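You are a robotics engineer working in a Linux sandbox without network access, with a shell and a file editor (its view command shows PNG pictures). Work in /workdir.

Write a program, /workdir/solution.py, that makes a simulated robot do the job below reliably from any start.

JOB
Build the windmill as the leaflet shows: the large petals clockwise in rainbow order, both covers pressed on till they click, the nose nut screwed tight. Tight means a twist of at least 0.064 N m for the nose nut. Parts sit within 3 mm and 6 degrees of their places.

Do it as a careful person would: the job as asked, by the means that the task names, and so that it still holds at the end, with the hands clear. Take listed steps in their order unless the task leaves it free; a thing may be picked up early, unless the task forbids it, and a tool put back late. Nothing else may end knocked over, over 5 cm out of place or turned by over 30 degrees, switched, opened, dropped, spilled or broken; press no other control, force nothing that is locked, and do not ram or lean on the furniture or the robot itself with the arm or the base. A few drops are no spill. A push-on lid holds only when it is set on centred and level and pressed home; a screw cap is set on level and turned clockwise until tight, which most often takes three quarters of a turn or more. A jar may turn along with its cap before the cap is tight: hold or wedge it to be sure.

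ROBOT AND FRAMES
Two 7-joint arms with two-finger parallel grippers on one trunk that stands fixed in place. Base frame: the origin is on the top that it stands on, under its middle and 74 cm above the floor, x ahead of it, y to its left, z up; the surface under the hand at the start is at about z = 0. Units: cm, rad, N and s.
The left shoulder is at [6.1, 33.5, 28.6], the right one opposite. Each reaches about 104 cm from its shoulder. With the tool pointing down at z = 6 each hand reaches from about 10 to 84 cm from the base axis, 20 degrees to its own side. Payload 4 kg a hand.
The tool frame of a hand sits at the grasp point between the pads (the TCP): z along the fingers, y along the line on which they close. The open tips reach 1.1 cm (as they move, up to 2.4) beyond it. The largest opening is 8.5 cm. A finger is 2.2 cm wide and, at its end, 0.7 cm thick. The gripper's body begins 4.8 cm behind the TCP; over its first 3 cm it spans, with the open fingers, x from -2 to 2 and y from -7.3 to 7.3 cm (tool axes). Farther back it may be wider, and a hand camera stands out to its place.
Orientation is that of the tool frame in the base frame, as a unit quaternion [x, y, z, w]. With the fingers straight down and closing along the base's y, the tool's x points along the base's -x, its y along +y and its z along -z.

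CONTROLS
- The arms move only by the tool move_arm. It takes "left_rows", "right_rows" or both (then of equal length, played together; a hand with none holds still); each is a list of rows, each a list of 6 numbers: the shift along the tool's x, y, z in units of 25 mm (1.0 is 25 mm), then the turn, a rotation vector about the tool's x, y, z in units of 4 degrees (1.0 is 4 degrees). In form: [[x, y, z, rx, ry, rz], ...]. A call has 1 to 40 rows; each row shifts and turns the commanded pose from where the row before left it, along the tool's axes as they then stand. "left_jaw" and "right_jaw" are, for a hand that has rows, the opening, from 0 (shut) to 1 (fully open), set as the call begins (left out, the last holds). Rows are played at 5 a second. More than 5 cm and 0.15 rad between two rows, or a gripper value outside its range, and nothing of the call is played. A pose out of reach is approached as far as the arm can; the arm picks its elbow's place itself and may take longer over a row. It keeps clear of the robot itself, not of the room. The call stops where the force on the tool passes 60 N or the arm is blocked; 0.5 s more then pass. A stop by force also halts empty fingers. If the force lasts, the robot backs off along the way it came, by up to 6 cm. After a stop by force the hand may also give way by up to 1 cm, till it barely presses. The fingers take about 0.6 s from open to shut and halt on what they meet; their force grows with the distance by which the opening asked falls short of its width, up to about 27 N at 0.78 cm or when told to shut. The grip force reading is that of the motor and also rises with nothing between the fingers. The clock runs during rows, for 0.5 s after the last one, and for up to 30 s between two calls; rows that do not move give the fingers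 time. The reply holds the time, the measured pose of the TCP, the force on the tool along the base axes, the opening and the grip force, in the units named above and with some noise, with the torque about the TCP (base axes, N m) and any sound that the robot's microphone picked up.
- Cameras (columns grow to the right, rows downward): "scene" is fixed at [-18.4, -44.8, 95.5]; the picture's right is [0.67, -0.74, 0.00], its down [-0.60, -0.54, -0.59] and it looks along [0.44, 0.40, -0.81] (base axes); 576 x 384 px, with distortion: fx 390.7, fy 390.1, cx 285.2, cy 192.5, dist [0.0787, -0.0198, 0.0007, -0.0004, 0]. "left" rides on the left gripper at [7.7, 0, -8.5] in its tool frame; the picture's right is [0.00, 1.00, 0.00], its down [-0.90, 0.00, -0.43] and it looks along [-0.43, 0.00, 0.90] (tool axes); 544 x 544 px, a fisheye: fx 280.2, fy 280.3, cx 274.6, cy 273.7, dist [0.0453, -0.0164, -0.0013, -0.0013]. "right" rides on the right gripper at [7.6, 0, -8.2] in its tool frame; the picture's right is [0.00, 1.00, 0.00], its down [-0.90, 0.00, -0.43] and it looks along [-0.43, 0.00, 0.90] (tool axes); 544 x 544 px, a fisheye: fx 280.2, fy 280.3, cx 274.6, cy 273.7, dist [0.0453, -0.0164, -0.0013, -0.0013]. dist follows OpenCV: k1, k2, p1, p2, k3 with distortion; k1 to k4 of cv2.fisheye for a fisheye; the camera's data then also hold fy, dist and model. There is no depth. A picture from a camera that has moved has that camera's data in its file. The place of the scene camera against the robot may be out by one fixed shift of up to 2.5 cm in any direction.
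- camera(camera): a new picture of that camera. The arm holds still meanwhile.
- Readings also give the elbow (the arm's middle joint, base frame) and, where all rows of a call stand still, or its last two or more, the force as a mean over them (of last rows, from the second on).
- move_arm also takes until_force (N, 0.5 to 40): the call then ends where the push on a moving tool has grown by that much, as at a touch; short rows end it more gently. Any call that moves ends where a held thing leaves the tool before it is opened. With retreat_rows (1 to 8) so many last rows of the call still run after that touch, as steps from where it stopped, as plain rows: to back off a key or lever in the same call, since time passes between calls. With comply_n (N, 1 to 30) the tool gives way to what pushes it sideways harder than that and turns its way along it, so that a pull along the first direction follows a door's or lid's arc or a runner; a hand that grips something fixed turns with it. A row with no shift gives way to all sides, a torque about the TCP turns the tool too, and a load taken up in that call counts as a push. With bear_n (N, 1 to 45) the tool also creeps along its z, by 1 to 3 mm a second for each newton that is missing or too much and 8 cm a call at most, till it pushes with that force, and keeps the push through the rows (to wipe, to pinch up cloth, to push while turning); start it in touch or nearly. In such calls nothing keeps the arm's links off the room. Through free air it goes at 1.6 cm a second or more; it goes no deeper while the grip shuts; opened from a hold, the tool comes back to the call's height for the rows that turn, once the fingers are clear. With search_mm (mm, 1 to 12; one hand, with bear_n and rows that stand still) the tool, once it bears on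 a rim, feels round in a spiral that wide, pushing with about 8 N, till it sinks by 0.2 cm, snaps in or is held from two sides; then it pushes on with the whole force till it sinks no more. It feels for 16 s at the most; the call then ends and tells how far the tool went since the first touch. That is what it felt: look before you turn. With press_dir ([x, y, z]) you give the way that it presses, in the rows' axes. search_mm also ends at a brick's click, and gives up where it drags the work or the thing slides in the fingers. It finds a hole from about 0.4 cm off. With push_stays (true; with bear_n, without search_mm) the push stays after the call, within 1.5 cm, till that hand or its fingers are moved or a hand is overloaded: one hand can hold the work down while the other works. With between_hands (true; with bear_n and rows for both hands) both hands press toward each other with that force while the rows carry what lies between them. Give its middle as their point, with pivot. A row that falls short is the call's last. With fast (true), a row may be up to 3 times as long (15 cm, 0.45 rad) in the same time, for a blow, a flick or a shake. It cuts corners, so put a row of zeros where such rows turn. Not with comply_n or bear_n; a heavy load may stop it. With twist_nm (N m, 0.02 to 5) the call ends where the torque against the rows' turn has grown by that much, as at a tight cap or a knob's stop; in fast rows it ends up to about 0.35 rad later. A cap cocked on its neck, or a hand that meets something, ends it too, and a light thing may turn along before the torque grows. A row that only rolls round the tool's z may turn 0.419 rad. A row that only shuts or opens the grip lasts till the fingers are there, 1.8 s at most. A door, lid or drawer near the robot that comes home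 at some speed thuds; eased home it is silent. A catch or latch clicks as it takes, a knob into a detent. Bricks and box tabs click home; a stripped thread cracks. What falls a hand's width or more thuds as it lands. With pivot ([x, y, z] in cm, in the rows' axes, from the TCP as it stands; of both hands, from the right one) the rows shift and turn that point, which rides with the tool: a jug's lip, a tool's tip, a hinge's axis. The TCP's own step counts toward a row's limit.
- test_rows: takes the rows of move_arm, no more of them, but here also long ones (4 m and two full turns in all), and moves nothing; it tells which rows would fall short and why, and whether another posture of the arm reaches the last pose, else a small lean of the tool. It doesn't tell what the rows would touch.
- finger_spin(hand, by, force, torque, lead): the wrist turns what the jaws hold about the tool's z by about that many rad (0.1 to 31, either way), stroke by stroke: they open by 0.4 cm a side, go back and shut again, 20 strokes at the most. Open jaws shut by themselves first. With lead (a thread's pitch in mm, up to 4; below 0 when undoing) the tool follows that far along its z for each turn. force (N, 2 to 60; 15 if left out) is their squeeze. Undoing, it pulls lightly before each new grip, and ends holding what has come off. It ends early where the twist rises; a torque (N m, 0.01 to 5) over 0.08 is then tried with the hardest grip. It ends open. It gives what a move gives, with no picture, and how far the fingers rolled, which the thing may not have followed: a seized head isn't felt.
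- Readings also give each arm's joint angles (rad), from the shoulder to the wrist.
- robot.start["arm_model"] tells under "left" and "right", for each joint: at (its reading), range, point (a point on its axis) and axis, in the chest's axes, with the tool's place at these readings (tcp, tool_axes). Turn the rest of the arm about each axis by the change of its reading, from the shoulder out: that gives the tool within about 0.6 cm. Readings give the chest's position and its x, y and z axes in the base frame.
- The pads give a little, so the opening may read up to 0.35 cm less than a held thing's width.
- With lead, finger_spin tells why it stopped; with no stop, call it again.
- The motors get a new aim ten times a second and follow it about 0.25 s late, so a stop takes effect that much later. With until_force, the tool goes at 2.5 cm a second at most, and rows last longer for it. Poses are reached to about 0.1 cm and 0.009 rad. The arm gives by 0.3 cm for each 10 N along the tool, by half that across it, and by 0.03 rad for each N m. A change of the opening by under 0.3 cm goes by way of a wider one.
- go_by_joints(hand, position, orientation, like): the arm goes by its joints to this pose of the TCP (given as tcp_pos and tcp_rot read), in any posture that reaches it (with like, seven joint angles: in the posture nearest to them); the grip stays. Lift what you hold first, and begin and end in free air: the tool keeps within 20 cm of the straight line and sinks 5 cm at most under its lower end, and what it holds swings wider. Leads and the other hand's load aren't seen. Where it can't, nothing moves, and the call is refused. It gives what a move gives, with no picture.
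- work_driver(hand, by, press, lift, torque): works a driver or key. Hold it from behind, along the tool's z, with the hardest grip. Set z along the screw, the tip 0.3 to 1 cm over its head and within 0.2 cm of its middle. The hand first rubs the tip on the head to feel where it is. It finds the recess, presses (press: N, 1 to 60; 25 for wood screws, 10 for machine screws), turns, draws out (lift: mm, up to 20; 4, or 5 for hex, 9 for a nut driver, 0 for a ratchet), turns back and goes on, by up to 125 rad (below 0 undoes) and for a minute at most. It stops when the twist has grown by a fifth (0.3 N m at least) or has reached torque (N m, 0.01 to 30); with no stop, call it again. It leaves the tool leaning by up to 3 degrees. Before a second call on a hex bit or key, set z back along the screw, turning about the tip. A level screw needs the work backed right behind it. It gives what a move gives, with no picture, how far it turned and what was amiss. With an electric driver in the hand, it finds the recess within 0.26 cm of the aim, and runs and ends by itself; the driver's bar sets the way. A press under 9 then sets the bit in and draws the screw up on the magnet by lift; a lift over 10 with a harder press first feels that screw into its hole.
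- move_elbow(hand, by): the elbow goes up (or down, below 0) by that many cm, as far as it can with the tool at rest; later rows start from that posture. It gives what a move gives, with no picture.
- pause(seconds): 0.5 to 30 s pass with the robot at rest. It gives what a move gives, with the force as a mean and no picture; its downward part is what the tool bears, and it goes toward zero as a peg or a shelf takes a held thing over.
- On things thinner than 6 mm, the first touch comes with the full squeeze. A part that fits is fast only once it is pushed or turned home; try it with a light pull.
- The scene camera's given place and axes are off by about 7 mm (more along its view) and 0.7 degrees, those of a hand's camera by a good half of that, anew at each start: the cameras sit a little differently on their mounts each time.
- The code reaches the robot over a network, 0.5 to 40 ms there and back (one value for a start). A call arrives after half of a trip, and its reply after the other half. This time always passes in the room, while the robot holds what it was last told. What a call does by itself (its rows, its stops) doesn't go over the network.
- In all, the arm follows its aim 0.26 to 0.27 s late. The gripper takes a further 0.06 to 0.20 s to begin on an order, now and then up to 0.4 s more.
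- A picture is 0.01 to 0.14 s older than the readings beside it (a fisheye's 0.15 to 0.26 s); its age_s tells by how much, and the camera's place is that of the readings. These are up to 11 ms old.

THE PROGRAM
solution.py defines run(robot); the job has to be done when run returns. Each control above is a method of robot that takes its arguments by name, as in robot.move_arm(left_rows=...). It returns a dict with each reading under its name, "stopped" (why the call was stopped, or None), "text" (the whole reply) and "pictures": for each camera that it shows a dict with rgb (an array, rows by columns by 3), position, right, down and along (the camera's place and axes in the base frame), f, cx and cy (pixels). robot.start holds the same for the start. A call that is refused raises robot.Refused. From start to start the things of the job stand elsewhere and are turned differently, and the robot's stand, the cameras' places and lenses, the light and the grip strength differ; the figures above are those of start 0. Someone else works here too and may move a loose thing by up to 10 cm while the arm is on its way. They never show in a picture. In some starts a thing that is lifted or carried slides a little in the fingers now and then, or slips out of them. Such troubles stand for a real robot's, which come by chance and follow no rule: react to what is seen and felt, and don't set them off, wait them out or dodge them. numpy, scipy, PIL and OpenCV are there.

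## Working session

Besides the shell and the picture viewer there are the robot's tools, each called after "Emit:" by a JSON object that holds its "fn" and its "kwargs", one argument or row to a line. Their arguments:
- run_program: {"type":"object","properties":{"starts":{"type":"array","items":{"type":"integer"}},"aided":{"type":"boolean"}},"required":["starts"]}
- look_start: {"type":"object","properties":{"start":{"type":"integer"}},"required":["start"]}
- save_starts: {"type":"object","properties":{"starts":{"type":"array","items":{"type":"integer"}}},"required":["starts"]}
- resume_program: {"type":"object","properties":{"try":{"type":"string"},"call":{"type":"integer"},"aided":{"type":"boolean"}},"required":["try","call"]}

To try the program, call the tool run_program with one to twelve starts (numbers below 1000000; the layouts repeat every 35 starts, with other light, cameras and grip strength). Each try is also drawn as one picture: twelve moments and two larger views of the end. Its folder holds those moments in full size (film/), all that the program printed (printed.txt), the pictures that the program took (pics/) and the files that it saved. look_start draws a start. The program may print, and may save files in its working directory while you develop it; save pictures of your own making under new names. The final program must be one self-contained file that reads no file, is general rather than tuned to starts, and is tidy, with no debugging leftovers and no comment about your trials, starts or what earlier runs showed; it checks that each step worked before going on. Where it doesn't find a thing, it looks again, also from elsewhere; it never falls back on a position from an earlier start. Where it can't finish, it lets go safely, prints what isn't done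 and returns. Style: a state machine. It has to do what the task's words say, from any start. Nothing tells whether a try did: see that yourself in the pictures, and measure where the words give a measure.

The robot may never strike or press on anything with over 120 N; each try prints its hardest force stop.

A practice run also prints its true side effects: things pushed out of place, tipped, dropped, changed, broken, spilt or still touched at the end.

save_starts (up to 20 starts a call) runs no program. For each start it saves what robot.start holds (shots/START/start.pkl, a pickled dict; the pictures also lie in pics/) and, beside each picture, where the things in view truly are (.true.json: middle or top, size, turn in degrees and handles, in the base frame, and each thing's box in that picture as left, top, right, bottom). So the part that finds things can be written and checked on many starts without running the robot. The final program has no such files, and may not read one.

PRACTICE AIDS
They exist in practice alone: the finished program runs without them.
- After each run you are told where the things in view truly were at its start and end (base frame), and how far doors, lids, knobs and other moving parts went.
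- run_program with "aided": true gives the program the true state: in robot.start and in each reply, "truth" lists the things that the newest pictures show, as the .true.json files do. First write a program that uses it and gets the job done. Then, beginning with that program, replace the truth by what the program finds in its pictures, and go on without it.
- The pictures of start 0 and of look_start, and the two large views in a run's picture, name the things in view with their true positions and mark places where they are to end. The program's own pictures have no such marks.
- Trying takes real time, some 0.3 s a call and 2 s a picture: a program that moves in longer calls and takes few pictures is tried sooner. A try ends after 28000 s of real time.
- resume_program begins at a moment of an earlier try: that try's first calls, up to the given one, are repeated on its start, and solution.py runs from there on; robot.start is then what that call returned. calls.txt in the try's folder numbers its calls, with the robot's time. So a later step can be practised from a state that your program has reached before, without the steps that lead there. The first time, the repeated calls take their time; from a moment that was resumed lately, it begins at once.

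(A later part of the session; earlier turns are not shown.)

```bash
cd /workdir && cat src/a_geom.py src/b_shape.py src/c_kit.py
```

```text
import collections
import copy
import enum
import itertools
import math
from dataclasses import dataclass, field
from functools import cached_property, lru_cache

import cv2
import numpy as np
from scipy.interpolate import CubicSpline
from scipy.spatial import ConvexHull, cKDTree
from scipy.spatial.distance import cdist
from scipy.spatial.transform import Rotation

# ----------------------------------------------------------------------------------------------
# Geometry. Lengths are in cm, angles in rad; a pose is a 4 x 4 matrix.
# ----------------------------------------------------------------------------------------------

rad = math.radians
X, Y, Z = np.eye(3)


def unit(v):
    return v / (np.linalg.norm(v, axis=-1, keepdims=True) + 1e-12)


def length(v):
    return np.linalg.norm(v, axis=-1)


def wrap(angle, period=2 * np.pi):
    return (angle + period / 2) % period - period / 2


def pose(position=(0, 0, 0), rotation=None):
    t = np.eye(4)
    t[:3, 3] = position
    if rotation is not None:
        t[:3, :3] = rotation
    return t


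def shift(x=0.0, y=0.0, z=0.0):
    return pose((x, y, z))


def turn(vector):
    return pose(rotation=cv2.Rodrigues(np.asarray(vector, float))[0])


def turn_vector(t):
    return Rotation.from_matrix(t[..., :3, :3]).as_rotvec()


def inverse(t):
    out = np.zeros_like(t)
    out[..., :3, :3] = np.swapaxes(t[..., :3, :3], -1, -2)
    out[..., :3, 3] = -np.einsum("...ji,...j->...i", t[..., :3, :3], t[..., :3, 3])
    out[..., 3, 3] = 1
    return out


def apply(t, points):
    return np.asarray(points, float) @ t[:3, :3].T + t[:3, 3]


def twist(six):
    """The pose made of a shift (first three) and a rotation vector (last three)."""
    return shift(*six[:3]) @ turn(six[3:])


def untwist(t):
    return np.r_[t[:3, 3], turn_vector(t)]


def gap(a, b):
    """Distance and angle between two poses."""
    six = untwist(inverse(a) @ b)
    return length(six[:3]), length(six[3:])


def moved(t, vector):
    """The pose shifted along the base axes."""
    return pose(vector) @ t


def yaw_of(t):
    return math.atan2(t[1, 0] - t[0, 1], t[0, 0] + t[1, 1])


def tilt_of(t):
    return math.acos(np.clip(t[2, 2], -1, 1))


DOWN = turn(np.pi * Y)


# ----------------------------------------------------------------------------------------------
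# Shapes: unions of convex solids, with the edges that a camera can see on them
# ----------------------------------------------------------------------------------------------

def box(x, y, z):
    return np.array(list(itertools.product(x, y, z)), float)


def circle(radius, z, n=32):
    a = np.arange(n) * 2 * np.pi / n
    return np.c_[radius * np.cos(a), radius * np.sin(a), np.full(n, z)]


def drum(*rings, n=32):
    """A round solid through rings given as (radius, height)."""
    return np.concatenate([circle(r, z, n) for r, z in rings])


def oblong(x, y, z):
    return np.array([[x[0], y[0], z], [x[1], y[0], z], [x[1], y[1], z], [x[0], y[1], z]], float)


def ring_normal(ring):
    return unit(np.cross(ring - ring.mean(0), np.roll(ring, -1, 0) - ring.mean(0)).sum(0))


def slabs(ring):
    """Flat, convex solids that stand for a thin blade with this outline: two for its neck, one for the rest."""
    normal, count = ring_normal(ring), len(ring)
    for a, b in ((0, 3), (3, 6), (6, count // 2)):
        piece = ring[np.r_[a:b + 1, count - 1 - b:count - a]]
        flat = piece - np.outer((piece - piece.mean(0)) @ normal, normal)
        yield np.r_[flat + 0.05 * normal, flat - 0.05 * normal]


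def hull_edges(hull):
    """The edges of a convex solid as (from, to, one face's normal, the other's, outward, sharp)."""
    for i, (face, near) in enumerate(zip(hull.simplices, hull.neighbors)):
        for k in range(3):
            n1, n2 = hull.equations[i, :3], hull.equations[near[k], :3]
            if near[k] > i and n1 @ n2 < 0.9999:
                yield hull.points[face[k - 1]], hull.points[face[k - 2]], n1, n2, unit(n1 + n2), n1 @ n2 < 0.5


def ring_edges(ring, is_blade):
    """The same for the outline of a blade or of a hole."""
    normal = ring_normal(ring)
    for a, b in zip(ring, np.roll(ring, -1, 0)):
        out = unit(np.cross(b - a, normal))
        yield (a, b, normal, -normal, out, True) if is_blade else (a, b, normal, normal, -out, True)


class Shape:
    """solids: convex point sets. rims: outlines of holes. blades: outlines of thin sheets.

    sectors: how often it repeats round its axis. rests: pitch and roll, in degrees, as it lies on a table."""

    def __init__(self, solids, rims=(), blades=(), spacing=0.14, sectors=None, rests=((0, 0), (0, 90), (0, 180))):
        self.rests = [turn(Y * rad(pitch)) @ turn(X * rad(roll)) for pitch, roll in rests]
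        self.solids, self.blades = list(solids), list(blades)
        self.phases = np.arange(0, 2 * np.pi / sectors - 1e-6, rad(10)) if sectors else [0.0]
        self.hulls = [ConvexHull(s) for s in self.solids + [s for b in blades for s in slabs(b)]]
        planes = [np.unique(h.equations.round(5), axis=0) for h in self.hulls]
        self.planes = np.concatenate(planes)
        self.first_plane = np.cumsum([0] + [len(p) for p in planes[:-1]])
        edges = [list(hull_edges(h)) for h in self.hulls[:len(solids)]]
        edges += [list(ring_edges(r, False)) for r in rims] + [list(ring_edges(b, True)) for b in blades]
        owner = np.repeat(np.arange(len(edges)), [len(group) for group in edges])
        a, b, n1, n2, outward, sharp = (np.array(column) for column in zip(*itertools.chain(*edges)))
        counts = np.maximum(1, np.round(length(b - a) / spacing)).astype(int)
        which = np.repeat(np.arange(len(a)), counts)
        along = np.concatenate([(np.arange(c) + 0.5) / c for c in counts])
        self.points = a[which] + (b - a)[which] * along[:, None]
        self.tangents, self.normals = unit(b - a)[which], (n1[which], n2[which])
        self.outward, self.sharp = outward[which], sharp[which]
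        self.frames = [np.r_[s, self.points[owner[which] == k]] for k, s in enumerate(self.solids)]
        corners = np.concatenate(self.solids + self.blades)
        self.corners = corners[ConvexHull(corners).vertices]
        self.middle = (corners.min(0) + corners.max(0)) / 2
        self.radius = length(corners - self.middle).max()
        centres = [blade.mean(0) for blade in blades]
        self.lookalikes = [np.eye(4)] + [pose(c) @ turn(X * np.pi) @ pose(-c) for c in centres]

    def hits(self, eye, points, short=0.0):
        """Whether the lines from the eye to the points, less a last bit, pass through the shape."""
        far, rays = length(points - eye), unit(points - eye)
        near = length(np.cross(rays, self.middle - eye)) < self.radius
        out = np.zeros(len(points), bool)
        if near.any():
            slope = rays[near] @ self.planes[:, :3].T
            slope[np.abs(slope) < 1e-9] = 1e-9
            at = -(self.planes[:, :3] @ eye + self.planes[:, 3] + 0.012) / slope
            enter = np.maximum.reduceat(np.where(slope < 0, at, 0), self.first_plane, axis=1)
            leave = np.minimum.reduceat(np.where(slope > 0, at, 1e9), self.first_plane, axis=1)
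            out[near] = ((enter < leave) & (enter < (far[near] - short)[:, None])).any(1)
        return out

    def distances(self, points):
        """A lower bound on the distance from each point to the shape, below zero inside it."""
        heights = points @ self.planes[:, :3].T + self.planes[:, 3]
        return np.maximum.reduceat(heights, self.first_plane, axis=-1).min(-1)

    def _scatter(self, count):
        """Random points on the outer surface, each with its normal times the area that it stands for."""
        triangles = np.concatenate([h.points[h.simplices] for h in self.hulls])
        normals = np.concatenate([h.equations[:, :3] for h in self.hulls])
        areas = length(np.cross(triangles[:, 1] - triangles[:, 0], triangles[:, 2] - triangles[:, 0])) / 2
        random = np.random.default_rng(0)
        which = random.choice(len(areas), count, p=areas / areas.sum())
        points = np.einsum("nk,nkd->nd", random.dirichlet(np.ones(3), count), triangles[which])
        outer = self.distances(points + 0.02 * normals[which]) > 0
        return points[outer], normals[which][outer] * areas.sum() / count

    @cached_property
    def skin(self):
        """Evenly spread surface points, with their normals times the areas that they stand for."""
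        points, normals = self._scatter(6000)
        chosen, nearest = [0], length(points - points[0])
        while len(chosen) < 170:
            chosen.append(nearest.argmax())
            nearest = np.minimum(nearest, length(points - points[chosen[-1]]))
        areas = np.bincount(cKDTree(points[chosen]).query(points)[1], length(normals))
        return points[chosen].astype(np.float32), (unit(normals[chosen]) * areas[:, None]).astype(np.float32)

    @cached_property
    def cloud(self):
        """Points all over the surface, about 3 mm apart, those on edges first."""
        points = np.concatenate(self.solids + [self.points, self._scatter(12000)[0]])
        return points[np.unique(np.floor(points / 0.3), axis=0, return_index=True)[1]]


# ----------------------------------------------------------------------------------------------
# The kit, the things around it and the gripper
# ----------------------------------------------------------------------------------------------

BORE = 0.39
AXLE_TOP, AXLE_SHOULDER, AXLE_FOOT = 15.28, 14.24, 2.6
SOCKET_TOP, BOSS_TOP = 1.98, 3.5
PEG_LENGTH, HEAD_TOP, HEAD_LENGTH, HEAD_WIDTH = 1.71, 1.44, 1.56, 1.17
MOUTH = oblong((-0.645, 0.645), (-0.445, 0.445), 0)


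def socket_poses(count, radius):
    return [turn(Z * 2 * np.pi * k / count) @ shift(radius, 0, SOCKET_TOP) for k in range(count)]


def hub_shape(radius, sockets):
    solids = [drum((radius, 0), (radius, 0.3), n=48), drum((1.1, 0.3), (1.1, BOSS_TOP)),
              drum((0.6, BOSS_TOP), (0.6, 4.05), n=24)]
    solids += [apply(s, box((-0.93, 0.93), (-0.73, 0.73), (0.3 - SOCKET_TOP, 0))) for s in sockets]
    return Shape(solids, rims=[circle(BORE, 4.05, 16)] + [apply(s, MOUTH) for s in sockets], sectors=len(sockets))


def cover_shape(radius):
    return Shape([drum((radius, 0), (radius, 0.3), n=48), drum((1.18, 0.3), (1.18, 1.5))], [circle(BORE, 1.5, 16)])


def petal_shape(root, span, height, pitch, widths, bulges, rests):
    """A head with a peg under it, and a pitched blade along x."""
    x = root + span * np.array([0, .05, .12, .2, .3, .42, .54, .66, .77, .86, .93, .975, 1])
    half = np.c_[x, np.r_[widths, 0], bulges]
    knots = np.r_[half, half[-2::-1] * [1, -1, 1]]
    run = np.r_[0, np.cumsum(length(np.diff(knots, axis=0)))]
    outline = CubicSpline(run, knots)(np.interp(np.arange(0, len(run) - 0.99, 1 / 3), np.arange(len(run)), run))
    head = box((-HEAD_LENGTH / 2, HEAD_LENGTH / 2), (-HEAD_WIDTH / 2, HEAD_WIDTH / 2), (0, HEAD_TOP))
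    peg = np.r_[box((-0.6, 0.6), (-0.39, 0.39), (0.15 - PEG_LENGTH, 0)), oblong((-0.48, 0.48), (-0.27, 0.27), -PEG_LENGTH)]
    return Shape([head, peg], blades=[apply(shift(z=height) @ turn(X * pitch), outline)], rests=rests)


def rack_sockets(spacing):
    return [shift(k * spacing, 0, 2.45) @ turn(Z * side * np.pi / 2) for k in (-1, 0, 1) for side in (-1, 1)]


def rack_shape(half, sockets):
    solids = [box((-half, half), (-1.38, 1.38), (0, 0.73))]
    solids += [apply(s, box((-1.135, 1.135), (-0.91, 0.91), (-1.72, 0))) for s in sockets[::2]]
    return Shape(solids, rims=[apply(s, MOUTH) for s in sockets[::2]], spacing=0.2)


LARGE_SOCKETS, SMALL_SOCKETS = socket_poses(6, 3.2), socket_poses(3, 2.3)
COLLAR = Shape([drum((0.9, 0), (0.9, 1.4))], [circle(BORE, 1.4, 16)])
LARGE_HUB, SMALL_HUB = hub_shape(4.4, LARGE_SOCKETS), hub_shape(3.5, SMALL_SOCKETS)
LARGE_COVER, SMALL_COVER = cover_shape(4.0), cover_shape(3.1)
NUT = Shape([drum((1.3, 0), (1.3, 1.1)), drum((1.17, 1.1), (1.17, 1.8))])
LARGE_PETAL = petal_shape(
    0.786, 9.095, 0.866, 0.493, [.56, .66, 1.115, 1.756, 2.494, 3.246, 3.75, 3.884, 3.553, 2.861, 1.96, 1.047],
    [-.07, -.083, -.077, -.045, .016, .091, .145, .158, .121, .051, -.02, -.083, -.115],
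    [(12, -37), (5, 152), (-23, 90), (-25, -115)])
SMALL_PETAL = petal_shape(
    0.65, 5.06, 0.8, -0.5, [.32, .515, .66, 1.008, 1.462, 1.895, 2.218, 2.31, 2.118, 1.715, 1.175, .62],
    [-.03, -.05, -.013, -.014, .016, .065, .08, .086, .07, .054, .007, -.02, -.022],
    [(-13, 81), (-15, 147), (-19, -90), (0, -168), (0, -132)])

AXLE = Shape([drum((0.35, AXLE_FOOT), (0.35, AXLE_SHOULDER), n=16), drum((0.25, AXLE_SHOULDER), (0.25, AXLE_TOP), n=16)])
CRADLE = Shape([
    box((-2.6, 17), (-3.47, 3.47), (0, 0.58)), box((-2.18, 3.39), (-2.2, 2.2), (0.58, 2.39)),
    box((-1.2, 2.3), (-1.2, 1.2), (0.58, AXLE_FOOT)),
    apply(shift(z=1.65) @ turn(Y * np.pi / 2), drum((0.5, 2.3), (0.5, 25), (0.1, 27.3), n=16)),
    box((12, 14.5), (0.64, 1.74), (0.58, 2.1)), box((12, 14.5), (-1.74, -0.64), (0.58, 2.1))], spacing=0.25)
LARGE_RACK, SMALL_RACK = rack_shape(10.08, rack_sockets(8.5)), rack_shape(7.5, rack_sockets(6.0))
SOCKETS = {LARGE_HUB: LARGE_SOCKETS, SMALL_HUB: SMALL_SOCKETS, LARGE_RACK: rack_sockets(8.5), SMALL_RACK: rack_sockets(6.0)}
LEAFLET = Shape([np.r_[oblong((-9.65, 9.65), (-21, 21), 0), oblong((-0.1, 0.1), (-21, 21), 26.5)]], spacing=0.7)
ROTOR = Shape([drum((13.3, 4.7), (13.3, 9.0)), drum((8.2, 9.0), (8.2, AXLE_TOP))], spacing=0.4)
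MAST = Shape([drum((5.1, 0), (5.1, 5.5), n=16), box((-12, 7), (-3.4, 3.4), (5.5, 9.5)),
              apply(shift(-2), drum((2.2, 9.5), (2.2, 30), n=12))], spacing=1)
PLINTH = Shape([drum((4.8, 0), (4.8, 24), n=16)], spacing=1)

FULL_OPENING = 8.5


def finger_reach(opening):
    """How far the fingertips reach beyond the TCP."""
    return math.sqrt(5.75 ** 2 - (opening / 2 - 0.57) ** 2) - 3.33


def link(half_width, *joints):
    """A flat link around joints given as (y, z, radius)."""
    a = np.arange(8) * np.pi / 4
    return np.array([[x, y + r * np.cos(t), z + r * np.sin(t)]
                     for x in (-half_width, half_width) for y, z, r in joints for t in a])


@lru_cache(maxsize=None)
def _gripper(opening):
    y, tip = opening / 2, finger_reach(opening)
    knuckle, heel = np.array([y + 0.75, tip - 4.45]), np.array([y + 2.55, tip - 5.1])
    root = np.array([1.32, -7.75])
    crank = 0.8 * (1 - opening / FULL_OPENING) - 0.12
    driver = np.array([3.06 + 3.17 * math.cos(crank), -8.35 + 3.17 * math.sin(crank)])
    finger = [box((-1.1, 1.1), (y, y + 0.7), (tip - 3.75, tip)),
              np.r_[box((-0.8, 0.8), (y + 0.7, y + 1.3), (tip - 3.75, tip - 1.0)),
                    oblong((-0.8, 0.8), (y + 0.7, y + 1.0), tip - 0.55)],
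              link(1.1, (*knuckle, 0.6), (*heel, 0.5)),
              np.r_[link(1.5, (*knuckle, 0.6)), link(1.95, (*(0.7 * knuckle + 0.3 * root), 0.55), (*root, 0.6))],
              link(1.35, (*heel, 0.55), (*driver, 0.6)), link(0.7, (3.06, -8.35, 0.6), (*driver, 0.6))]
    body = [np.r_[oblong((-1.5, 1.5), (-2.1, 2.1), -4.8), oblong((-1.5, 1.5), (-3.8, 3.8), -8),
                  circle(3.75, -10.2, 16)],
            drum((3.75, -15), (3.75, -10.2), n=16), box((-5.3, -2.8), (-2.1, 2.1), (-11.7, -8.2))]
    behind = [apply(shift(7.9, 0, -9.7) @ turn(-Y * rad(25.5)), box((-1.3, 1.3), (-1.5, 1.5), (-1.2, 1.3))),
              np.r_[box((3.4, 3.6), (-0.6, 0.6), (-12.8, -11.6)), box((6.8, 7), (-0.6, 0.6), (-11, -9.8))],
              box((3.5, 7.6), (-4.6, 4.6), (-17, -13.8)), drum((4.4, -24), (4.4, -15), n=12)]
    seen = finger + [s * [1, -1, 1] for s in finger] + body
    return Shape(seen, spacing=0.3), Shape(seen + behind, spacing=9)


def gripper_in_view(opening):
    return _gripper(round(min(max(opening, 0), FULL_OPENING), 1))[0]


def gripper_bulk(opening):
    return _gripper(round(min(max(opening, 0), FULL_OPENING), 1))[1]
```

```bash
cd /workdir && cat src/d_view.py src/e_fit.py
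```

```text
# ----------------------------------------------------------------------------------------------
# Pictures
# ----------------------------------------------------------------------------------------------

CAMERA_AXES = turn(-Y * rad(25.5)) @ turn(Z * np.pi / 2)

COLOURS = WOOD, GLARE, BROWN, WHITE, BLACK, RED, ORANGE, YELLOW, GREEN, TEAL, BLUE, PURPLE = range(12)
# Each colour as a line in the plane of log(red / green) and log(blue / green), both taken against the wood.
TINTS = {WOOD: ((0.06, -0.14), (-0.1, 0.24)), WHITE: ((-0.2, 0.39), (-0.3, 0.52)),
         RED: ((0.35, 0.42), (1.05, 0.3)), ORANGE: ((0.25, 0.02), (0.45, -0.8)),
         YELLOW: ((-0.14, -0.33), (-0.08, -1.6)), GREEN: ((-0.65, 0.0), (-1.1, -0.6)),
         TEAL: ((-0.62, 0.42), (-1.7, 0.33)), BLUE: ((-0.5, 0.8), (-1.1, 1.05)), PURPLE: ((0.0, 0.85), (0.3, 1.35))}
AKIN = {WHITE: (WHITE, BLACK, GLARE), BLACK: (BLACK, BROWN, WHITE), BROWN: (BROWN, BLACK),
        YELLOW: (YELLOW, GLARE), ORANGE: (ORANGE, GLARE)}


@lru_cache(maxsize=None)
def tint_table():
    """The nearest colour for tints from -2 to 2, in hundredths."""
    stretch = np.array([1.4, 1.0])
    grid = (np.stack(np.mgrid[0:401, 0:401], -1) / 100 - 2) * stretch
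    distances = []
    for a, b in np.array(list(TINTS.values())) * stretch:
        along = np.clip((grid - a) @ (b - a) / ((b - a) @ (b - a)), 0, 1)
        distances.append(length(grid - a - along[..., None] * (b - a)))
    return np.array(list(TINTS), np.uint8)[np.argmin(distances, 0)]


def tool_pose(reply, side):
    return pose(reply[side + "_tcp_pos"], Rotation.from_quat(reply[side + "_tcp_rot"]).as_matrix())


class Camera:
    """A fisheye hand camera: its lens, and where it sits on the tool."""

    def __init__(self, reply, side):
        picture = reply["pictures"][side]
        self.side = side
        self.focal = np.array([picture["f"], picture["fy"]])
        self.centre = np.array([picture["cx"], picture["cy"]])
        self.lens = np.asarray(picture["dist"], float)[:4]
        self.size = np.array(np.shape(picture["rgb"])[1::-1])
        self.mount = moved(CAMERA_AXES, apply(inverse(tool_pose(reply, side)), picture["position"]))
        self.wood = np.median(np.asarray(picture["rgb"])[40:290, 90:454].reshape(-1, 3), 0)
        self.grid = np.stack(np.meshgrid(*map(np.arange, self.size)), -1)

    def _stretch(self, angle):
        return 1 + angle ** 2 * np.polyval(self.lens[::-1], angle ** 2)

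    def pixels(self, local):
        side = np.hypot(local[..., 0], local[..., 1]) + 1e-9
        angle = np.minimum(np.arctan2(side, local[..., 2]), 1.45)
        return local[..., :2] * (angle * self._stretch(angle) / side)[..., None] * self.focal + self.centre

    def rays(self, pixels):
        flat = (np.asarray(pixels, float) - self.centre) / self.focal
        bent = length(flat) + 1e-9
        angle = bent
        for _ in range(6):
            angle = bent / self._stretch(angle)
        return np.concatenate([flat * (np.sin(angle) / bent)[..., None], np.cos(angle)[..., None]], -1)

    def inside(self, pixels, border=4):
        square = ((pixels > border) & (pixels < self.size - border)).all(-1)
        return square & (length((pixels - self.centre) / self.focal) < 1.13)


class View:
    """One picture, with the pose of the tool that carried the camera."""

    def __init__(self, reply, camera):
        picture = reply["pictures"][camera.side]
        u, _, vt = np.linalg.svd(np.array([picture["right"], picture["down"], picture["along"]], float).T)
        self.camera = camera
        self.tool = pose(reply[camera.side + "_tcp_pos"], u @ vt @ CAMERA_AXES[:3, :3].T)
        self.opening = reply[camera.side + "_gripper_width"]
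        self.rgb = np.asarray(picture["rgb"])
        self.masks = {}

    @property
    def pose(self):
        return self.tool @ self.camera.mount

    @property
    def eye(self):
        return self.pose[:3, 3]

    @cached_property
    def smooth(self):
        return cv2.GaussianBlur(self.rgb.astype(np.float32), (0, 0), 0.6)

    @cached_property
    def colours(self):
        logs = np.log((self.smooth + 8) / (self.camera.wood + 8))
        tint = np.clip(np.round((logs[..., ::2] - logs[..., 1:2] + 2) * 100), 0, 400).astype(int)
        colours = tint_table()[tint[..., 0], tint[..., 1]]
        colours[(colours == WOOD) & (logs[..., 1] < -0.2) & (tint[..., 1] > 208)] = BROWN
        colours[(colours == WHITE) & (logs[..., 1] < -0.35)] = BLACK
        wooden = colours == WOOD
        if wooden.any():
            colours[wooden & (logs[..., 1] > np.percentile(logs[wooden, 1], 70) + 0.25)] = GLARE
        return colours

    def showing(self, colour):
        """The pixels that may belong to a thing of this colour."""
        return np.isin(COLOURS, AKIN.get(colour, colour))[self.colours]

    def silhouette(self, shape, place, grow=0):
        mask = np.zeros(self.rgb.shape[:2], np.uint8)
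        outlines = [self.pixels(apply(place, blade)) for blade in shape.blades]
        outlines += [cv2.convexHull(self.pixels(apply(place, f)).astype(np.float32))[:, 0] for f in shape.frames]
        for outline in outlines:
            cv2.fillPoly(mask, [np.round(outline * 8).astype(np.int32)], 1, shift=3)
        return grown(mask, grow)

    def covered(self, things):
        """The pixels that these things take up."""
        mask = np.zeros(self.rgb.shape[:2], bool)
        for thing in things:
            key = thing.shape, thing.pose.round(1).tobytes()
            if key not in self.masks:
                self.masks[key] = self.silhouette(thing.shape, thing.pose, 1)
            mask |= self.masks[key]
        return mask

    @cached_property
    def blind(self):
        """The pixels outside the lens or on the camera's own gripper."""
        return self.silhouette(gripper_in_view(self.opening), self.tool, 3) | ~self.camera.inside(self.camera.grid)

    def pixels(self, points):
        return self.camera.pixels(apply(inverse(self.pose), points))

    def rays(self, pixels):
        return self.camera.rays(pixels) @ self.pose[:3, :3].T

    def on_level(self, pixels, z):
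        rays, eye = self.rays(pixels), self.eye
        return eye + rays * ((z - eye[2]) / np.minimum(rays[..., 2], -1e-3))[..., None]


def sample(image, pixels):
    flat = pixels.reshape(len(pixels), -1, 2).astype(np.float32)
    out = cv2.remap(image, flat[..., 0], flat[..., 1], cv2.INTER_LINEAR, borderMode=cv2.BORDER_REPLICATE)
    return out.reshape(pixels.shape[:-1] + image.shape[2:])


def lookup(image, pixels):
    at = np.clip(np.round(pixels).astype(int), 0, np.array(image.shape[1::-1]) - 1)
    return image[at[..., 1], at[..., 0]]


def grown(mask, by):
    disc = cv2.getStructuringElement(cv2.MORPH_ELLIPSE, (2 * abs(by) + 1,) * 2)
    return (cv2.dilate if by > 0 else cv2.erode)(mask.astype(np.uint8), disc) > 0


# ----------------------------------------------------------------------------------------------
# Fitting shapes to pictures
# ----------------------------------------------------------------------------------------------

@dataclass(eq=False)
class Thing:
    name: str
    shape: Shape
    colour: int | None
    pose: np.ndarray | None = None

    @property
    def middle(self):
        return apply(self.pose, self.shape.middle)

    @property
    def cloud(self):
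        return apply(self.pose, self.shape.cloud)

    def at(self, place):
        return Thing(self.name, self.shape, self.colour, place)

    def distances(self, points):
        return self.shape.distances(apply(inverse(self.pose), points))


# How far a fit may stray from its first guess: shifts and turns along the thing's own axes.
FREE = np.array([1, 1, 1, 0.3, 0.3, 0.3])
STANDING = np.array([1, 1, 1e-4, 1e-5, 1e-5, 0.3])


def visible_edges(thing, view, others):
    """Which edge points of a thing the view shows, and which of those lie on an outline."""
    shape, eye = thing.shape, apply(inverse(thing.pose), view.eye)
    facing = [(unit(eye - shape.points) * n).sum(1) for n in shape.normals]
    outline = facing[0] * facing[1] < 0
    chosen = np.flatnonzero(outline | shape.sharp & (np.minimum(*facing) > 0.2))
    points = apply(thing.pose, shape.points[chosen])
    shown = ~lookup(view.blind, view.pixels(points))
    for other in [thing, *others]:
        back = inverse(other.pose)
        shown[shown] = ~other.shape.hits(apply(back, view.eye), apply(back, points[shown]), 0.1)
    return chosen[shown], outline[chosen[shown]]


def find_edges(thing, view, others, reach):
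    """Searches across each visible edge. Gives the points, their image normals, offsets and weights."""
    chosen, outline = visible_edges(thing, view, others)
    points = apply(thing.pose, thing.shape.points[chosen])
    if not len(points):
        return points, np.zeros((0, 2)), np.zeros(0), np.zeros(0)
    axes, pixels = thing.pose[:3, :3].T, view.pixels(points)
    along = unit(view.pixels(points + 0.01 * thing.shape.tangents[chosen] @ axes) - pixels)
    across = along[:, ::-1] * [-1, 1]
    outward = view.pixels(points + 0.01 * thing.shape.outward[chosen] @ axes) - pixels
    across *= np.where((across * outward).sum(1) < 0, -1, 1)[:, None]
    steps = np.arange(-reach - 1, reach + 1.01, 0.5)
    line = pixels[:, None] + across[:, None] * steps[:, None]
    profile = sum(sample(view.smooth, line + k * along[:, None]) for k in (-1, 0, 1)) / 3
    change, steps = profile[:, 2:] - profile[:, :-2], steps[1:-1]
    if thing.colour not in (None, BLACK, BROWN):
        shade = unit(profile[:, 1:-1])
        shadow = shade * (change * shade).sum(-1, keepdims=True)
        change = np.where(outline[:, None, None], 2 * change - 1.3 * shadow, change)
    strength = length(change)
    peaks = (strength[:, 1:-1] >= strength[:, 2:]) & (strength[:, 1:-1] > strength[:, :-2])
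    merit = peaks * strength[:, 1:-1] * np.exp(-0.5 * (steps[1:-1] / (0.7 * reach)) ** 2)
    if thing.colour is not None:
        own = view.showing(thing.colour)
        merit *= lookup(own, line[:, 2:-2] - 1.5 * across[:, None]) | lookup(own, line[:, 2:-2] - 3 * across[:, None])
    rows, best = np.arange(len(points)), merit.argmax(1) + 1
    before, top, after = (strength[rows, best + k] for k in (-1, 0, 1))
    offsets = steps[best] + np.clip(0.25 * (before - after) / np.minimum(before - 2 * top + after, -1e-6), -0.5, 0.5)
    return points, across, offsets, np.clip((top - 2) / 10, 0, 1) * (merit.max(1) > 0)


def edge_equations(thing, view, others, reach, axes):
    """Rows that tie small moves of the thing along some axes, and of the camera's mount, to the offsets seen."""
    points, across, offsets, weights = find_edges(thing, view, others, reach)
    pixels = view.pixels(points)
    slopes = np.stack([((view.pixels(points + 1e-4 * e) - pixels) * across).sum(1) / 1e-4 for e in np.eye(3)], 1)
    rows = []
    for frame, sign in ((axes, 1), (view.pose, -1)):
        local = slopes @ frame[:3, :3] * sign
        rows += [local, np.cross(apply(inverse(frame), points), local)]
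    spacing = min(1.0, 20 / length(view.eye - thing.middle))
    return np.concatenate(rows, 1), offsets, weights * spacing / (1 + (offsets / (reach / 4)) ** 2)


def refine(thing, views, others=(), slack=FREE, axes=None, reaches=(5, 4, 3, 2, 2, 1.6)):
    """The thing, moved so that its edges lie on those in the views. The slack is along its own axes or the given."""
    axes = thing.pose if axes is None else axes
    held, change = inverse(axes) @ thing.pose, np.eye(4)
    for reach in reaches:
        normal = np.diag(1 / slack ** 2)
        wanted = -normal @ untwist(change)
        for view in views:
            rows, offsets, weights = edge_equations(thing, view, others, reach, axes @ change)
            normal = normal + rows[:, :6].T @ (rows[:, :6] * weights[:, None])
            wanted = wanted + rows[:, :6].T @ (offsets * weights)
        change = change @ twist(np.linalg.solve(normal, wanted))
        thing = thing.at(axes @ change @ held)
    return thing


def support(thing, views, others=()):
    """The share of the thing's visible edges that the views bear out, and how many were looked at."""
    found = [find_edges(thing, view, others, 2.0)[2:] for view in views]
    offsets, weights = (np.concatenate(column) for column in zip(*found))
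    return (np.minimum(2 * weights, 1) * np.exp(-(offsets / 1.1) ** 2)).sum() / max(len(offsets), 1), len(offsets)


def adjust_mounts(things, slacks, views, reach):
    """One step that moves the things and the cameras' mounts together onto the edges in all views."""
    cameras = list(dict.fromkeys(view.camera for view in views))
    normal = np.diag(1 / np.concatenate(slacks + [np.array([0.1] * 3 + [0.01] * 3)] * len(cameras)) ** 2)
    wanted = np.zeros(len(normal))
    for k, thing in enumerate(things):
        near = [t for t in things if t is not thing and length(t.middle - thing.middle) < 14 + t.shape.radius]
        for view in views:
            rows, offsets, weights = edge_equations(thing, view, near, reach, thing.pose)
            at = np.r_[6 * k + np.arange(6), 6 * (len(things) + cameras.index(view.camera)) + np.arange(6)]
            normal[np.ix_(at, at)] += rows.T @ (rows * weights[:, None])
            wanted[at] += rows.T @ (offsets * weights)
    steps = np.linalg.solve(normal, wanted).reshape(-1, 6)
    for thing, step in zip(things, steps):
        thing.pose = thing.pose @ twist(step)
    for camera, step in zip(cameras, steps[len(things):]):
        camera.mount = camera.mount @ twist(step)


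def mount_from_fingers(view):
    """A first correction of the camera's place: the shift that lays the gripper's outline on its picture."""
    shape = gripper_in_view(view.opening)
    gripper = Thing("gripper", shape, None, view.tool)
    light = np.log(view.smooth[..., 0] + 12)
    for span, width in ((1.8, 8), (0.6, 4), (0.2, 2), (0.07, 1.5)):
        to_camera = inverse(view.camera.mount)
        pixels = view.camera.pixels(apply(to_camera, shape.points))
        mask = view.silhouette(shape, gripper.pose).astype(np.float32)
        slope = np.stack(np.gradient(cv2.GaussianBlur(mask, (0, 0), 2))[::-1], -1)
        rim = lookup(grown(mask, 1) & ~grown(mask, -1), pixels) & view.camera.inside(pixels, 25) & (pixels[:, 1] < 490)
        outward = -unit(lookup(slope, pixels[rim]))
        shifts = np.array(list(itertools.product(np.linspace(-span, span, 13), repeat=3)))
        moved_rim = view.camera.pixels(apply(to_camera, shape.points[rim]) - shifts[:, None])
        blurred = cv2.GaussianBlur(light, (0, 0), width / 2)
        contrast = sample(blurred, moved_rim + width * outward) - sample(blurred, moved_rim - width * outward)
        view.camera.mount = view.camera.mount @ pose(shifts[np.clip(contrast, -0.3, 1).mean(1).argmax()])


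class Window:
    """A small, undistorted cut from a map of evidence, looking at one spot."""

    SIZE = 96

    def __init__(self, view, evidence, spot, radius):
        ahead = unit(spot - view.eye)
        right = unit(np.cross(view.pose[:3, 1], ahead))
        self.axes = np.array([right, np.cross(ahead, right), ahead], np.float32)
        self.eye = view.eye.astype(np.float32)
        self.focal = self.SIZE / 2 / min(radius / length(spot - view.eye), 1.5)
        flat = (np.stack(np.meshgrid(*[np.arange(self.SIZE)] * 2), -1) - self.SIZE / 2) / self.focal
        rays = np.concatenate([flat, np.ones_like(flat[..., :1])], -1) @ self.axes
        self.evidence = cv2.GaussianBlur(sample(evidence, view.pixels(view.eye + rays)), (0, 0), 0.9)

    def scores(self, shape, poses):
        """For each pose, the evidence summed over the area that the shape would cover."""
        points, normals = shape.skin
        turns = self.axes @ poses[:, :3, :3].astype(np.float32)
        local = turns @ points.T + ((poses[:, :3, 3].astype(np.float32) - self.eye) @ self.axes.T)[..., None]
        scale = np.float32(self.focal) / np.maximum(local[:, 2], 1)
        seen = cv2.remap(self.evidence, local[:, 0] * scale + self.SIZE / 2, local[:, 1] * scale + self.SIZE / 2,
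                         cv2.INTER_LINEAR, borderValue=-0.5)
        return (seen * np.abs(turns[:, 2] @ normals.T)).sum(1) / 2


def jiggled(shape, poses, distance, angle, random):
    """The poses, shifted and turned at random about the shape's middle."""
    size = random.random((len(poses), 1)) + 0.2
    out = poses.copy()
    turns = Rotation.from_rotvec(random.normal(size=(len(poses), 3)) * angle * size).as_matrix()
    out[:, :3, :3] = turns @ poses[:, :3, :3]
    out[:, :3, 3] += (poses - out)[:, :3, :3] @ shape.middle + random.normal(size=(len(poses), 3)) * distance * size
    return out


def lowest_point(shape, poses):
    return (poses[..., 2, :3] @ shape.corners.T).min(-1) + poses[..., 2, 3]


def climb(shape, poses, score, settle, rounds):
    """Improves the best of many poses side by side, and gives the distinct ones, best first."""
    random = np.random.default_rng(1)
    scores = score(poses)
    for keep, tries, scale in rounds:
        order = np.argsort(-scores)[:keep]
        poses, scores = poses[order], scores[order]
        rivals = settle(jiggled(shape, np.repeat(poses, tries, 0), scale * (0.15 + 0.07 * shape.radius), 0.25 * scale, random))
        marks = score(rivals).reshape(-1, tries)
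        better = marks.max(1) > scores
        poses[better] = rivals[np.arange(len(poses)) * tries + marks.argmax(1)][better]
        scores = np.maximum(scores, marks.max(1))
    distinct = []
    for candidate in poses[np.argsort(-scores)]:
        corners = apply(candidate, shape.corners)
        if all(cKDTree(apply(d, shape.corners)).query(corners)[0].max() > 0.3 + 0.1 * shape.radius for d in distinct):
            distinct.append(candidate)
    return distinct
```

```bash
cd /workdir && cat src/f_find.py src/g_bench.py
```

```text
# ----------------------------------------------------------------------------------------------
# Finding the things on the table
# ----------------------------------------------------------------------------------------------

def share(views, points, colours):
    """For each row of points, the share of those in sight that show one of the colours."""
    hits = seen = 0
    for view in views:
        pixels = view.pixels(points)
        shown = ~lookup(view.blind, pixels)
        hits = hits + (shown & np.isin(lookup(view.colours, pixels), colours)).sum(-1)
        seen = seen + shown.sum(-1)
    return hits / np.maximum(seen, points.shape[-2] / 2)


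def placed(poses, points):
    return points @ np.swapaxes(poses[:, :3, :3], 1, 2) + poses[:, None, :3, 3]


def around(place, span, turns):
    steps = np.linspace(-span, span, 9)
    return np.array([place @ shift(x, y) @ turn(Z * rad(a)) for x in steps for y in steps for a in turns])


def patches(mask):
    """The middles and sizes of a mask's patches."""
    stats, centres = cv2.connectedComponentsWithStats(mask.astype(np.uint8))[2:]
    return zip(centres[1:], stats[1:, cv2.CC_STAT_AREA])


def find_cradle(views):
    """The cradle is a dark plate under the stick's green block."""
    plate = box(np.arange(4.5, 16.5), (-2.7, -2.1, 2.1, 2.7), [0.58])
    beside = box(np.arange(-2, 17, 2), (-4.3, 4.3), [0])
    block = box((-0.8, 0.6, 1.2, 1.9), (-0.8, 0.8), [AXLE_FOOT])

    def scores(poses):
        return (share(views, placed(poses, plate), BROWN) + share(views, placed(poses, block), GREEN)
                - share(views, placed(poses, beside), BROWN))

    spots = []
    for view in views:
        for pixel, size in patches(grown(grown((view.colours == GREEN) & ~view.blind, -1), 1)):
            spot, right, down = view.on_level(pixel + np.array([[0, 0], [1, 0], [0, 1]]), AXLE_FOOT)
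            if view.rays(pixel)[2] < -0.4 and 2 < size * length(np.cross(right - spot, down - spot)) < 16:
                spots.append(spot)
    if not spots:
        return None
    poses = np.array([shift(*s[:2]) @ turn(Z * rad(a)) @ shift(-0.55) for s in spots for a in range(0, 360, 6)])
    poses = around(poses[scores(poses).argmax()], 1.2, (-3, -1.5, 0, 1.5, 3))
    marks = scores(poses)
    if marks.max() < 1.1:
        return None
    return refine(Thing("cradle", CRADLE, None, poses[marks.argmax()]), views, slack=STANDING)


def find_leaflet(views, cradle):
    """The leaflet stands behind the cradle, to the left: it is where the wood ends."""
    foot = np.r_[box([-9.65], np.arange(-21, 22, 3), [0]), box(np.arange(-8, 0, 1.5), (-21, 21), [0])]
    out = np.where(foot[:, :1] < -9, -X, np.sign(foot[:, 1:2]) * Y)
    place = cradle.pose @ shift(30, 29)
    for span in (8, 2.4, 0.8):
        poses = around(place, span, np.linspace(-span, span, 5) * 1.5)
        outside, inside = (share(views, placed(poses, foot + k * span * out), (WOOD, BROWN)) for k in (0.3, -0.3))
        place = poses[(outside - inside).argmax()]
    return refine(Thing("leaflet", LEAFLET, None, place), views, slack=STANDING)


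def find_racks(views, cradle):
    """The three low racks stand beside the cradle."""
    racks = []
    for shape, place in ((LARGE_RACK, shift(-0.5, 19)), (LARGE_RACK, shift(-0.5, -19)),
                         (SMALL_RACK, shift(14.5, -17) @ turn(Z * np.pi / 2))):
        poses = around(cradle.pose @ place, 1.6, (-2, 0, 2))
        marks = share(views, placed(poses, shape.skin[0]), BROWN)
        racks.append(refine(Thing("rack", shape, BROWN, poses[marks.argmax()]), views, slack=STANDING))
    return racks


class Table:
    """The table as the views show it together, cell by cell, a little above its top."""

    CELL, LEVEL = 0.4, 0.9

    def __init__(self, views, low, high, screens):
        self.low, self.screens = np.asarray(low)[:2], screens
        counts = ((np.asarray(high)[:2] - self.low) / self.CELL).astype(int)
        cells = self.spot(np.stack(np.meshgrid(*map(np.arange, counts)), -1))
        self.votes = np.zeros(cells.shape[:2] + (len(COLOURS),))
        for view in views:
            pixels, sight = view.pixels(cells), view.eye - cells
            weight = ~lookup(view.blind | view.covered(screens), pixels) * unit(sight)[..., 2] ** 2 / length(sight)
            self.votes += weight[..., None] * np.eye(len(COLOURS))[lookup(view.colours, pixels)]
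        self.votes /= self.votes.sum(-1, keepdims=True) + 0.002

    def spot(self, cell):
        return np.concatenate([self.low + cell * self.CELL, np.full_like(cell[..., :1], self.LEVEL, float)], -1)

    def spots(self, thing, known):
        """Where a patch of about the right size has the thing's colour and belongs to nothing known."""
        taken = np.zeros(self.votes.shape[:2], bool)
        for other in known:
            if other.colour in (*AKIN.get(thing.colour, ()), thing.colour, None):
                cells = np.round((other.cloud[:, :2] - self.low) / self.CELL).astype(int)
                cells = cells[((cells >= 0) & (cells < taken.shape[::-1])).all(1)]
                taken[cells[:, 1], cells[:, 0]] = True
        votes = self.votes[..., thing.colour] + (thing.colour == WHITE) * self.votes[..., BLACK]
        area = length(thing.shape.skin[1]).sum() / 4
        return [self.spot(middle) for middle, size in patches((votes > 0.4) & ~grown(taken, 1))
                if 0.12 < size * self.CELL ** 2 / area < 4]


def clearest(views, spot, known, count):
    """The views that show a spot best, from different sides."""
    around_it = spot + circle(2.0, 0, 8)
    marks = np.array([(~lookup(v.blind | v.covered(known), v.pixels(around_it))).mean() ** 2
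                      * unit(v.eye - spot)[2] ** 0.5 / length(v.eye - spot) for v in views])
    sights, chosen = np.array([unit(v.eye - spot) for v in views]), []
    while len(chosen) < count and marks.max() > 0.002:
        chosen.append(views[marks.argmax()])
        marks *= np.clip(length(sights - sights[marks.argmax()]) / 0.35, 0, 1)
    return chosen


def neighbours(spot, things, reach):
    return [t for t in things if length(t.middle - spot) < t.shape.radius + reach]


def fill(thing, views, others):
    """The share of the thing's outline that shows its colour, and how many pixels were looked at."""
    own = whole = 0
    for view in views:
        shown = view.silhouette(thing.shape, thing.pose, -1) & ~view.blind
        matching = view.showing(thing.colour)
        own += (shown & matching).sum()
        whole += (shown & (matching | ~view.covered(others))).sum()
    return own / max(whole, 1), whole


def likeness(thing, views, others):
    """From 0 to 1, how well the views bear the thing out, by its edges and by its colour."""
    edges, count = support(thing, views, others)
    return edges * fill(thing, views, others)[0] * min(count / 25, 1)


def overlaps(thing, others):
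    skin = apply(thing.pose, thing.shape.skin[0])
    return any((other.distances(skin) < 0.1).mean() > 0.3 for other in others)


def search(thing, spot, views, known, upright):
    """The poses near a spot that explain the views best, as (likeness, pose)."""
    shape, random = thing.shape, np.random.default_rng(3)
    windows = []
    for view in views:
        evidence = np.where(view.showing(thing.colour), 1.0, np.where(view.colours == WOOD, -1.0, -0.6))
        taken = view.covered([k for k in known if k.colour == thing.colour])
        windows.append(Window(view, np.where(view.blind | taken, -0.05, evidence).astype(np.float32), spot,
                              1.5 * shape.radius + 2))

    def score(poses):
        return sum(w.scores(shape, poses) for w in windows) * (1 - 0.02 * lowest_point(shape, poses))

    def settle(poses, ceiling=2.6):
        if upright:
            return np.array([shift(*p[:2, 3]) for p in poses])
        lowest = lowest_point(shape, poses)
        poses[:, 2, 3] += np.clip(lowest, 0, ceiling) - lowest
        return poses

    turns = np.array([(turn(Z * rad(a)) @ rest)[:3, :3] for rest in shape.rests for a in range(0, 360, 12)])
    turns = turns[:1].repeat(200, 0) if upright else np.r_[turns.repeat(6, 0), Rotation.random(1200, random).as_matrix()]
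    poses = np.array([pose(spot - r @ shape.middle, r) for r in turns])
    poses[:, :2, 3] += random.normal(size=(len(poses), 2)) * (0.2 + 0.1 * shape.radius)
    rounds = [(120, 10, 1), (60, 15, 1), (40, 20, 0.6), (25, 25, 0.4), (20, 25, 0.2)]
    poses = climb(shape, settle(poses, 0), score, settle, rounds[3:] if upright else rounds)
    near = neighbours(spot, known, shape.radius + 8)
    if fill(thing.at(poses[0]), views, near)[0] < 0.6:
        return []
    poses = [poses[0] @ turn(Z * a) for a in shape.phases] if upright else [*poses[:3], *(poses[0] @ shape.lookalikes[1:] if shape.blades else ())]
    fits = [refine(thing.at(p), views, near, STANDING if upright else FREE) for p in poses]
    return [(likeness(fit, views, near), fit.pose) for fit in fits if not overlaps(fit, near)]


SURE, LIKELY = 0.55, 0.42


def find(thing, table, views, known):
    """The pose in which the thing lies on the table, or None. Round things are first tried upright."""
    found = []
    for upright in (False,) if thing.shape.blades else (True, False):
        handicap = 0.1 if found else 0.0
        for spot in table.spots(thing, known):
            chosen = clearest(views, spot, table.screens, 3)
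            if len(chosen) > 1:
                found += [(mark - handicap, place) for mark, place in search(thing, spot, chosen, known, upright)]
        found = sorted((pair for pair in found if pair[0] > LIKELY), key=lambda pair: -pair[0])
        if found and found[0][0] > SURE:
            break
    return found[0][1] if found else None


# ----------------------------------------------------------------------------------------------
# What is known of the work: which parts lie where, which are built in, and where the rest belong
# ----------------------------------------------------------------------------------------------

RAINBOW = {"red": RED, "orange": ORANGE, "yellow": YELLOW, "green": GREEN, "blue": BLUE, "purple": PURPLE}
LEVELS = {COLLAR: AXLE_FOOT, LARGE_HUB: 4.0, LARGE_COVER: 7.5, SMALL_HUB: 9.0, SMALL_COVER: 12.5, NUT: 14.0}
HUBS = {LARGE_PETAL: LARGE_HUB, SMALL_PETAL: SMALL_HUB}
SPINS = [turn(Z * rad(a)) for a in range(0, 360, 15)]
TABLE_LOW, TABLE_HIGH = np.array([-41, -61, 0]), np.array([41.5, 63, 0])


def kit():
    """The parts, in the leaflet's order."""
    return [Thing("collar", COLLAR, BLACK), Thing("large hub", LARGE_HUB, WHITE),
            *(Thing(f"{name} petal", LARGE_PETAL, colour) for name, colour in RAINBOW.items()),
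            Thing("large cover", LARGE_COVER, YELLOW), Thing("small hub", SMALL_HUB, TEAL),
            *(Thing(f"small petal {k}", SMALL_PETAL, WHITE) for k in (1, 2, 3)),
            Thing("small cover", SMALL_COVER, BLUE), Thing("nose nut", NUT, RED)]


class Bench:
    """A part has no pose while it is lost or in a hand."""

    def __init__(self):
        self.parts, self.built = kit(), []
        self.sockets, self.last_seen = {}, {}
        self.sightings = collections.defaultdict(list)
        self.axle = self.leaflet = None
        self.stands = [Thing("mast", MAST, None, np.eye(4))]
        self.stands += [Thing("plinth", PLINTH, None, shift(6, y)) for y in (33, -33)]
        self.fixtures = []

    @property
    def foot(self):
        return self.axle.pose[:3, 3]

    @property
    def loose(self):
        return [p for p in self.parts if p not in self.built and p.pose is not None]

    def others(self, part=None):
        return self.stands + self.fixtures + [p for p in self.parts if p.pose is not None and p is not part]

    def near(self, part, reach=12):
        return neighbours(part.middle, self.others(part), part.shape.radius + reach)

    def hub_of(self, petal):
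        return next(p for p in self.parts if p.shape is HUBS[petal.shape])

    def petals_of(self, hub):
        return [p for p in self.built if HUBS.get(p.shape) is hub.shape]

    def free_sockets(self, petal):
        """The sockets that a petal may go in. Clockwise from above, their numbers fall."""
        hub = self.hub_of(petal)
        taken = [self.sockets[p] for p in self.petals_of(hub)]
        if petal.shape is LARGE_PETAL and taken:
            order = list(RAINBOW.values())
            return [(taken[0] + order.index(self.petals_of(hub)[0].colour) - order.index(petal.colour)) % 6]
        return [k for k in range(len(SOCKETS[hub.shape])) if k not in taken]

    def seats(self, part):
        """The poses in which a part may end."""
        if part.shape in HUBS:
            hub = self.hub_of(part)
            return [hub.pose @ SOCKETS[hub.shape][k] for k in self.free_sockets(part)]
        return [shift(*self.foot[:2], LEVELS[part.shape]) @ spin for spin in SPINS]

    def build_in(self, part, seat):
        if part.shape in HUBS:
            hub = self.hub_of(part)
            self.sockets[part] = int(np.argmin([gap(hub.pose @ s, seat)[0] for s in SOCKETS[hub.shape]]))
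        part.pose = seat
        self.built.append(part)

    def lose(self, part, spot=None):
        self.last_seen[part] = part.middle if spot is None else spot
        part.pose = None

    def calibrate(self, cradle, views):
        """Places the fixed things, and with them the cameras on their mounts."""
        cradle = refine(cradle, views, slack=STANDING)
        self.axle, self.leaflet = Thing("axle", AXLE, None, cradle.pose), find_leaflet(views, cradle)
        self.fixtures = [cradle, self.axle, self.leaflet, *find_racks(views, cradle)]
        for reach in (5, 4, 3, 2, 1.6):
            adjust_mounts(self.fixtures, [STANDING] * len(self.fixtures), views, reach)

    def find_parts(self, parts, views):
        """Looks for these parts all over the table: the coloured ones first, and big before small."""
        table = Table(views, self.foot + TABLE_LOW, self.foot + TABLE_HIGH, [self.leaflet] + self.stands + self.built)
        for part in sorted(parts, key=lambda p: (p.colour in (WHITE, BLACK), -p.shape.radius)):
            self.place(part, find(part, table, views, self.others(part)))
            for view in views if part.pose is not None else ():
                self.remember(part, view, [])

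    def place(self, part, where):
        part.pose, self.sightings[part] = where, []

    def remember(self, part, view, screens):
        """Keeps the few best views of a part where it lies. Tells whether this one speaks against its place."""
        whole = view.silhouette(part.shape, part.pose, -1).sum()
        others = self.others(part) + screens
        matching, shown = fill(part, [view], others)
        if shown < max(0.6 * whole, 40):
            return False
        if matching > 0.8:
            self.sightings[part] = clearest(self.sightings[part] + [view], part.middle, [], 4)
        return matching < 0.55 and support(Thing(part.name, part.shape, None, part.pose), [view], others)[0] < 0.45

    def notice(self, view, screens):
        """Gives up the loose parts that the view does not show where they were."""
        for part in self.loose:
            if length(part.middle - view.eye) < 45 and self.remember(part, view, screens):
                self.lose(part)

    def follow_hub(self, hub, views, screens):
        """Finds how far a hub has turned on the axle, and its petals with it. Tells whether it was seen."""
        petals = self.petals_of(hub)
        others = self.near(hub) + screens
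        slack = np.array([0.02, 0.02, 0.03, 0.002, 0.002, 0.3])
        fits = [refine(hub, views, others, slack)]
        if likeness(fits[0], views, others) < SURE:
            half = np.pi / len(SOCKETS[hub.shape])
            fits += [refine(hub.at(hub.pose @ turn(Z * a)), views, others, slack) for a in np.arange(-half, half, rad(8))]
        marks = [likeness(fit, views, others) for fit in fits]
        if max(marks) < 0.3:
            return None
        seen = fits[int(np.argmax(marks))].pose
        change = hub.pose @ turn(Z * (yaw_of(seen) - yaw_of(hub.pose))) @ inverse(hub.pose)
        for thing in [hub] + petals:
            thing.pose = change @ thing.pose
        return seen
```

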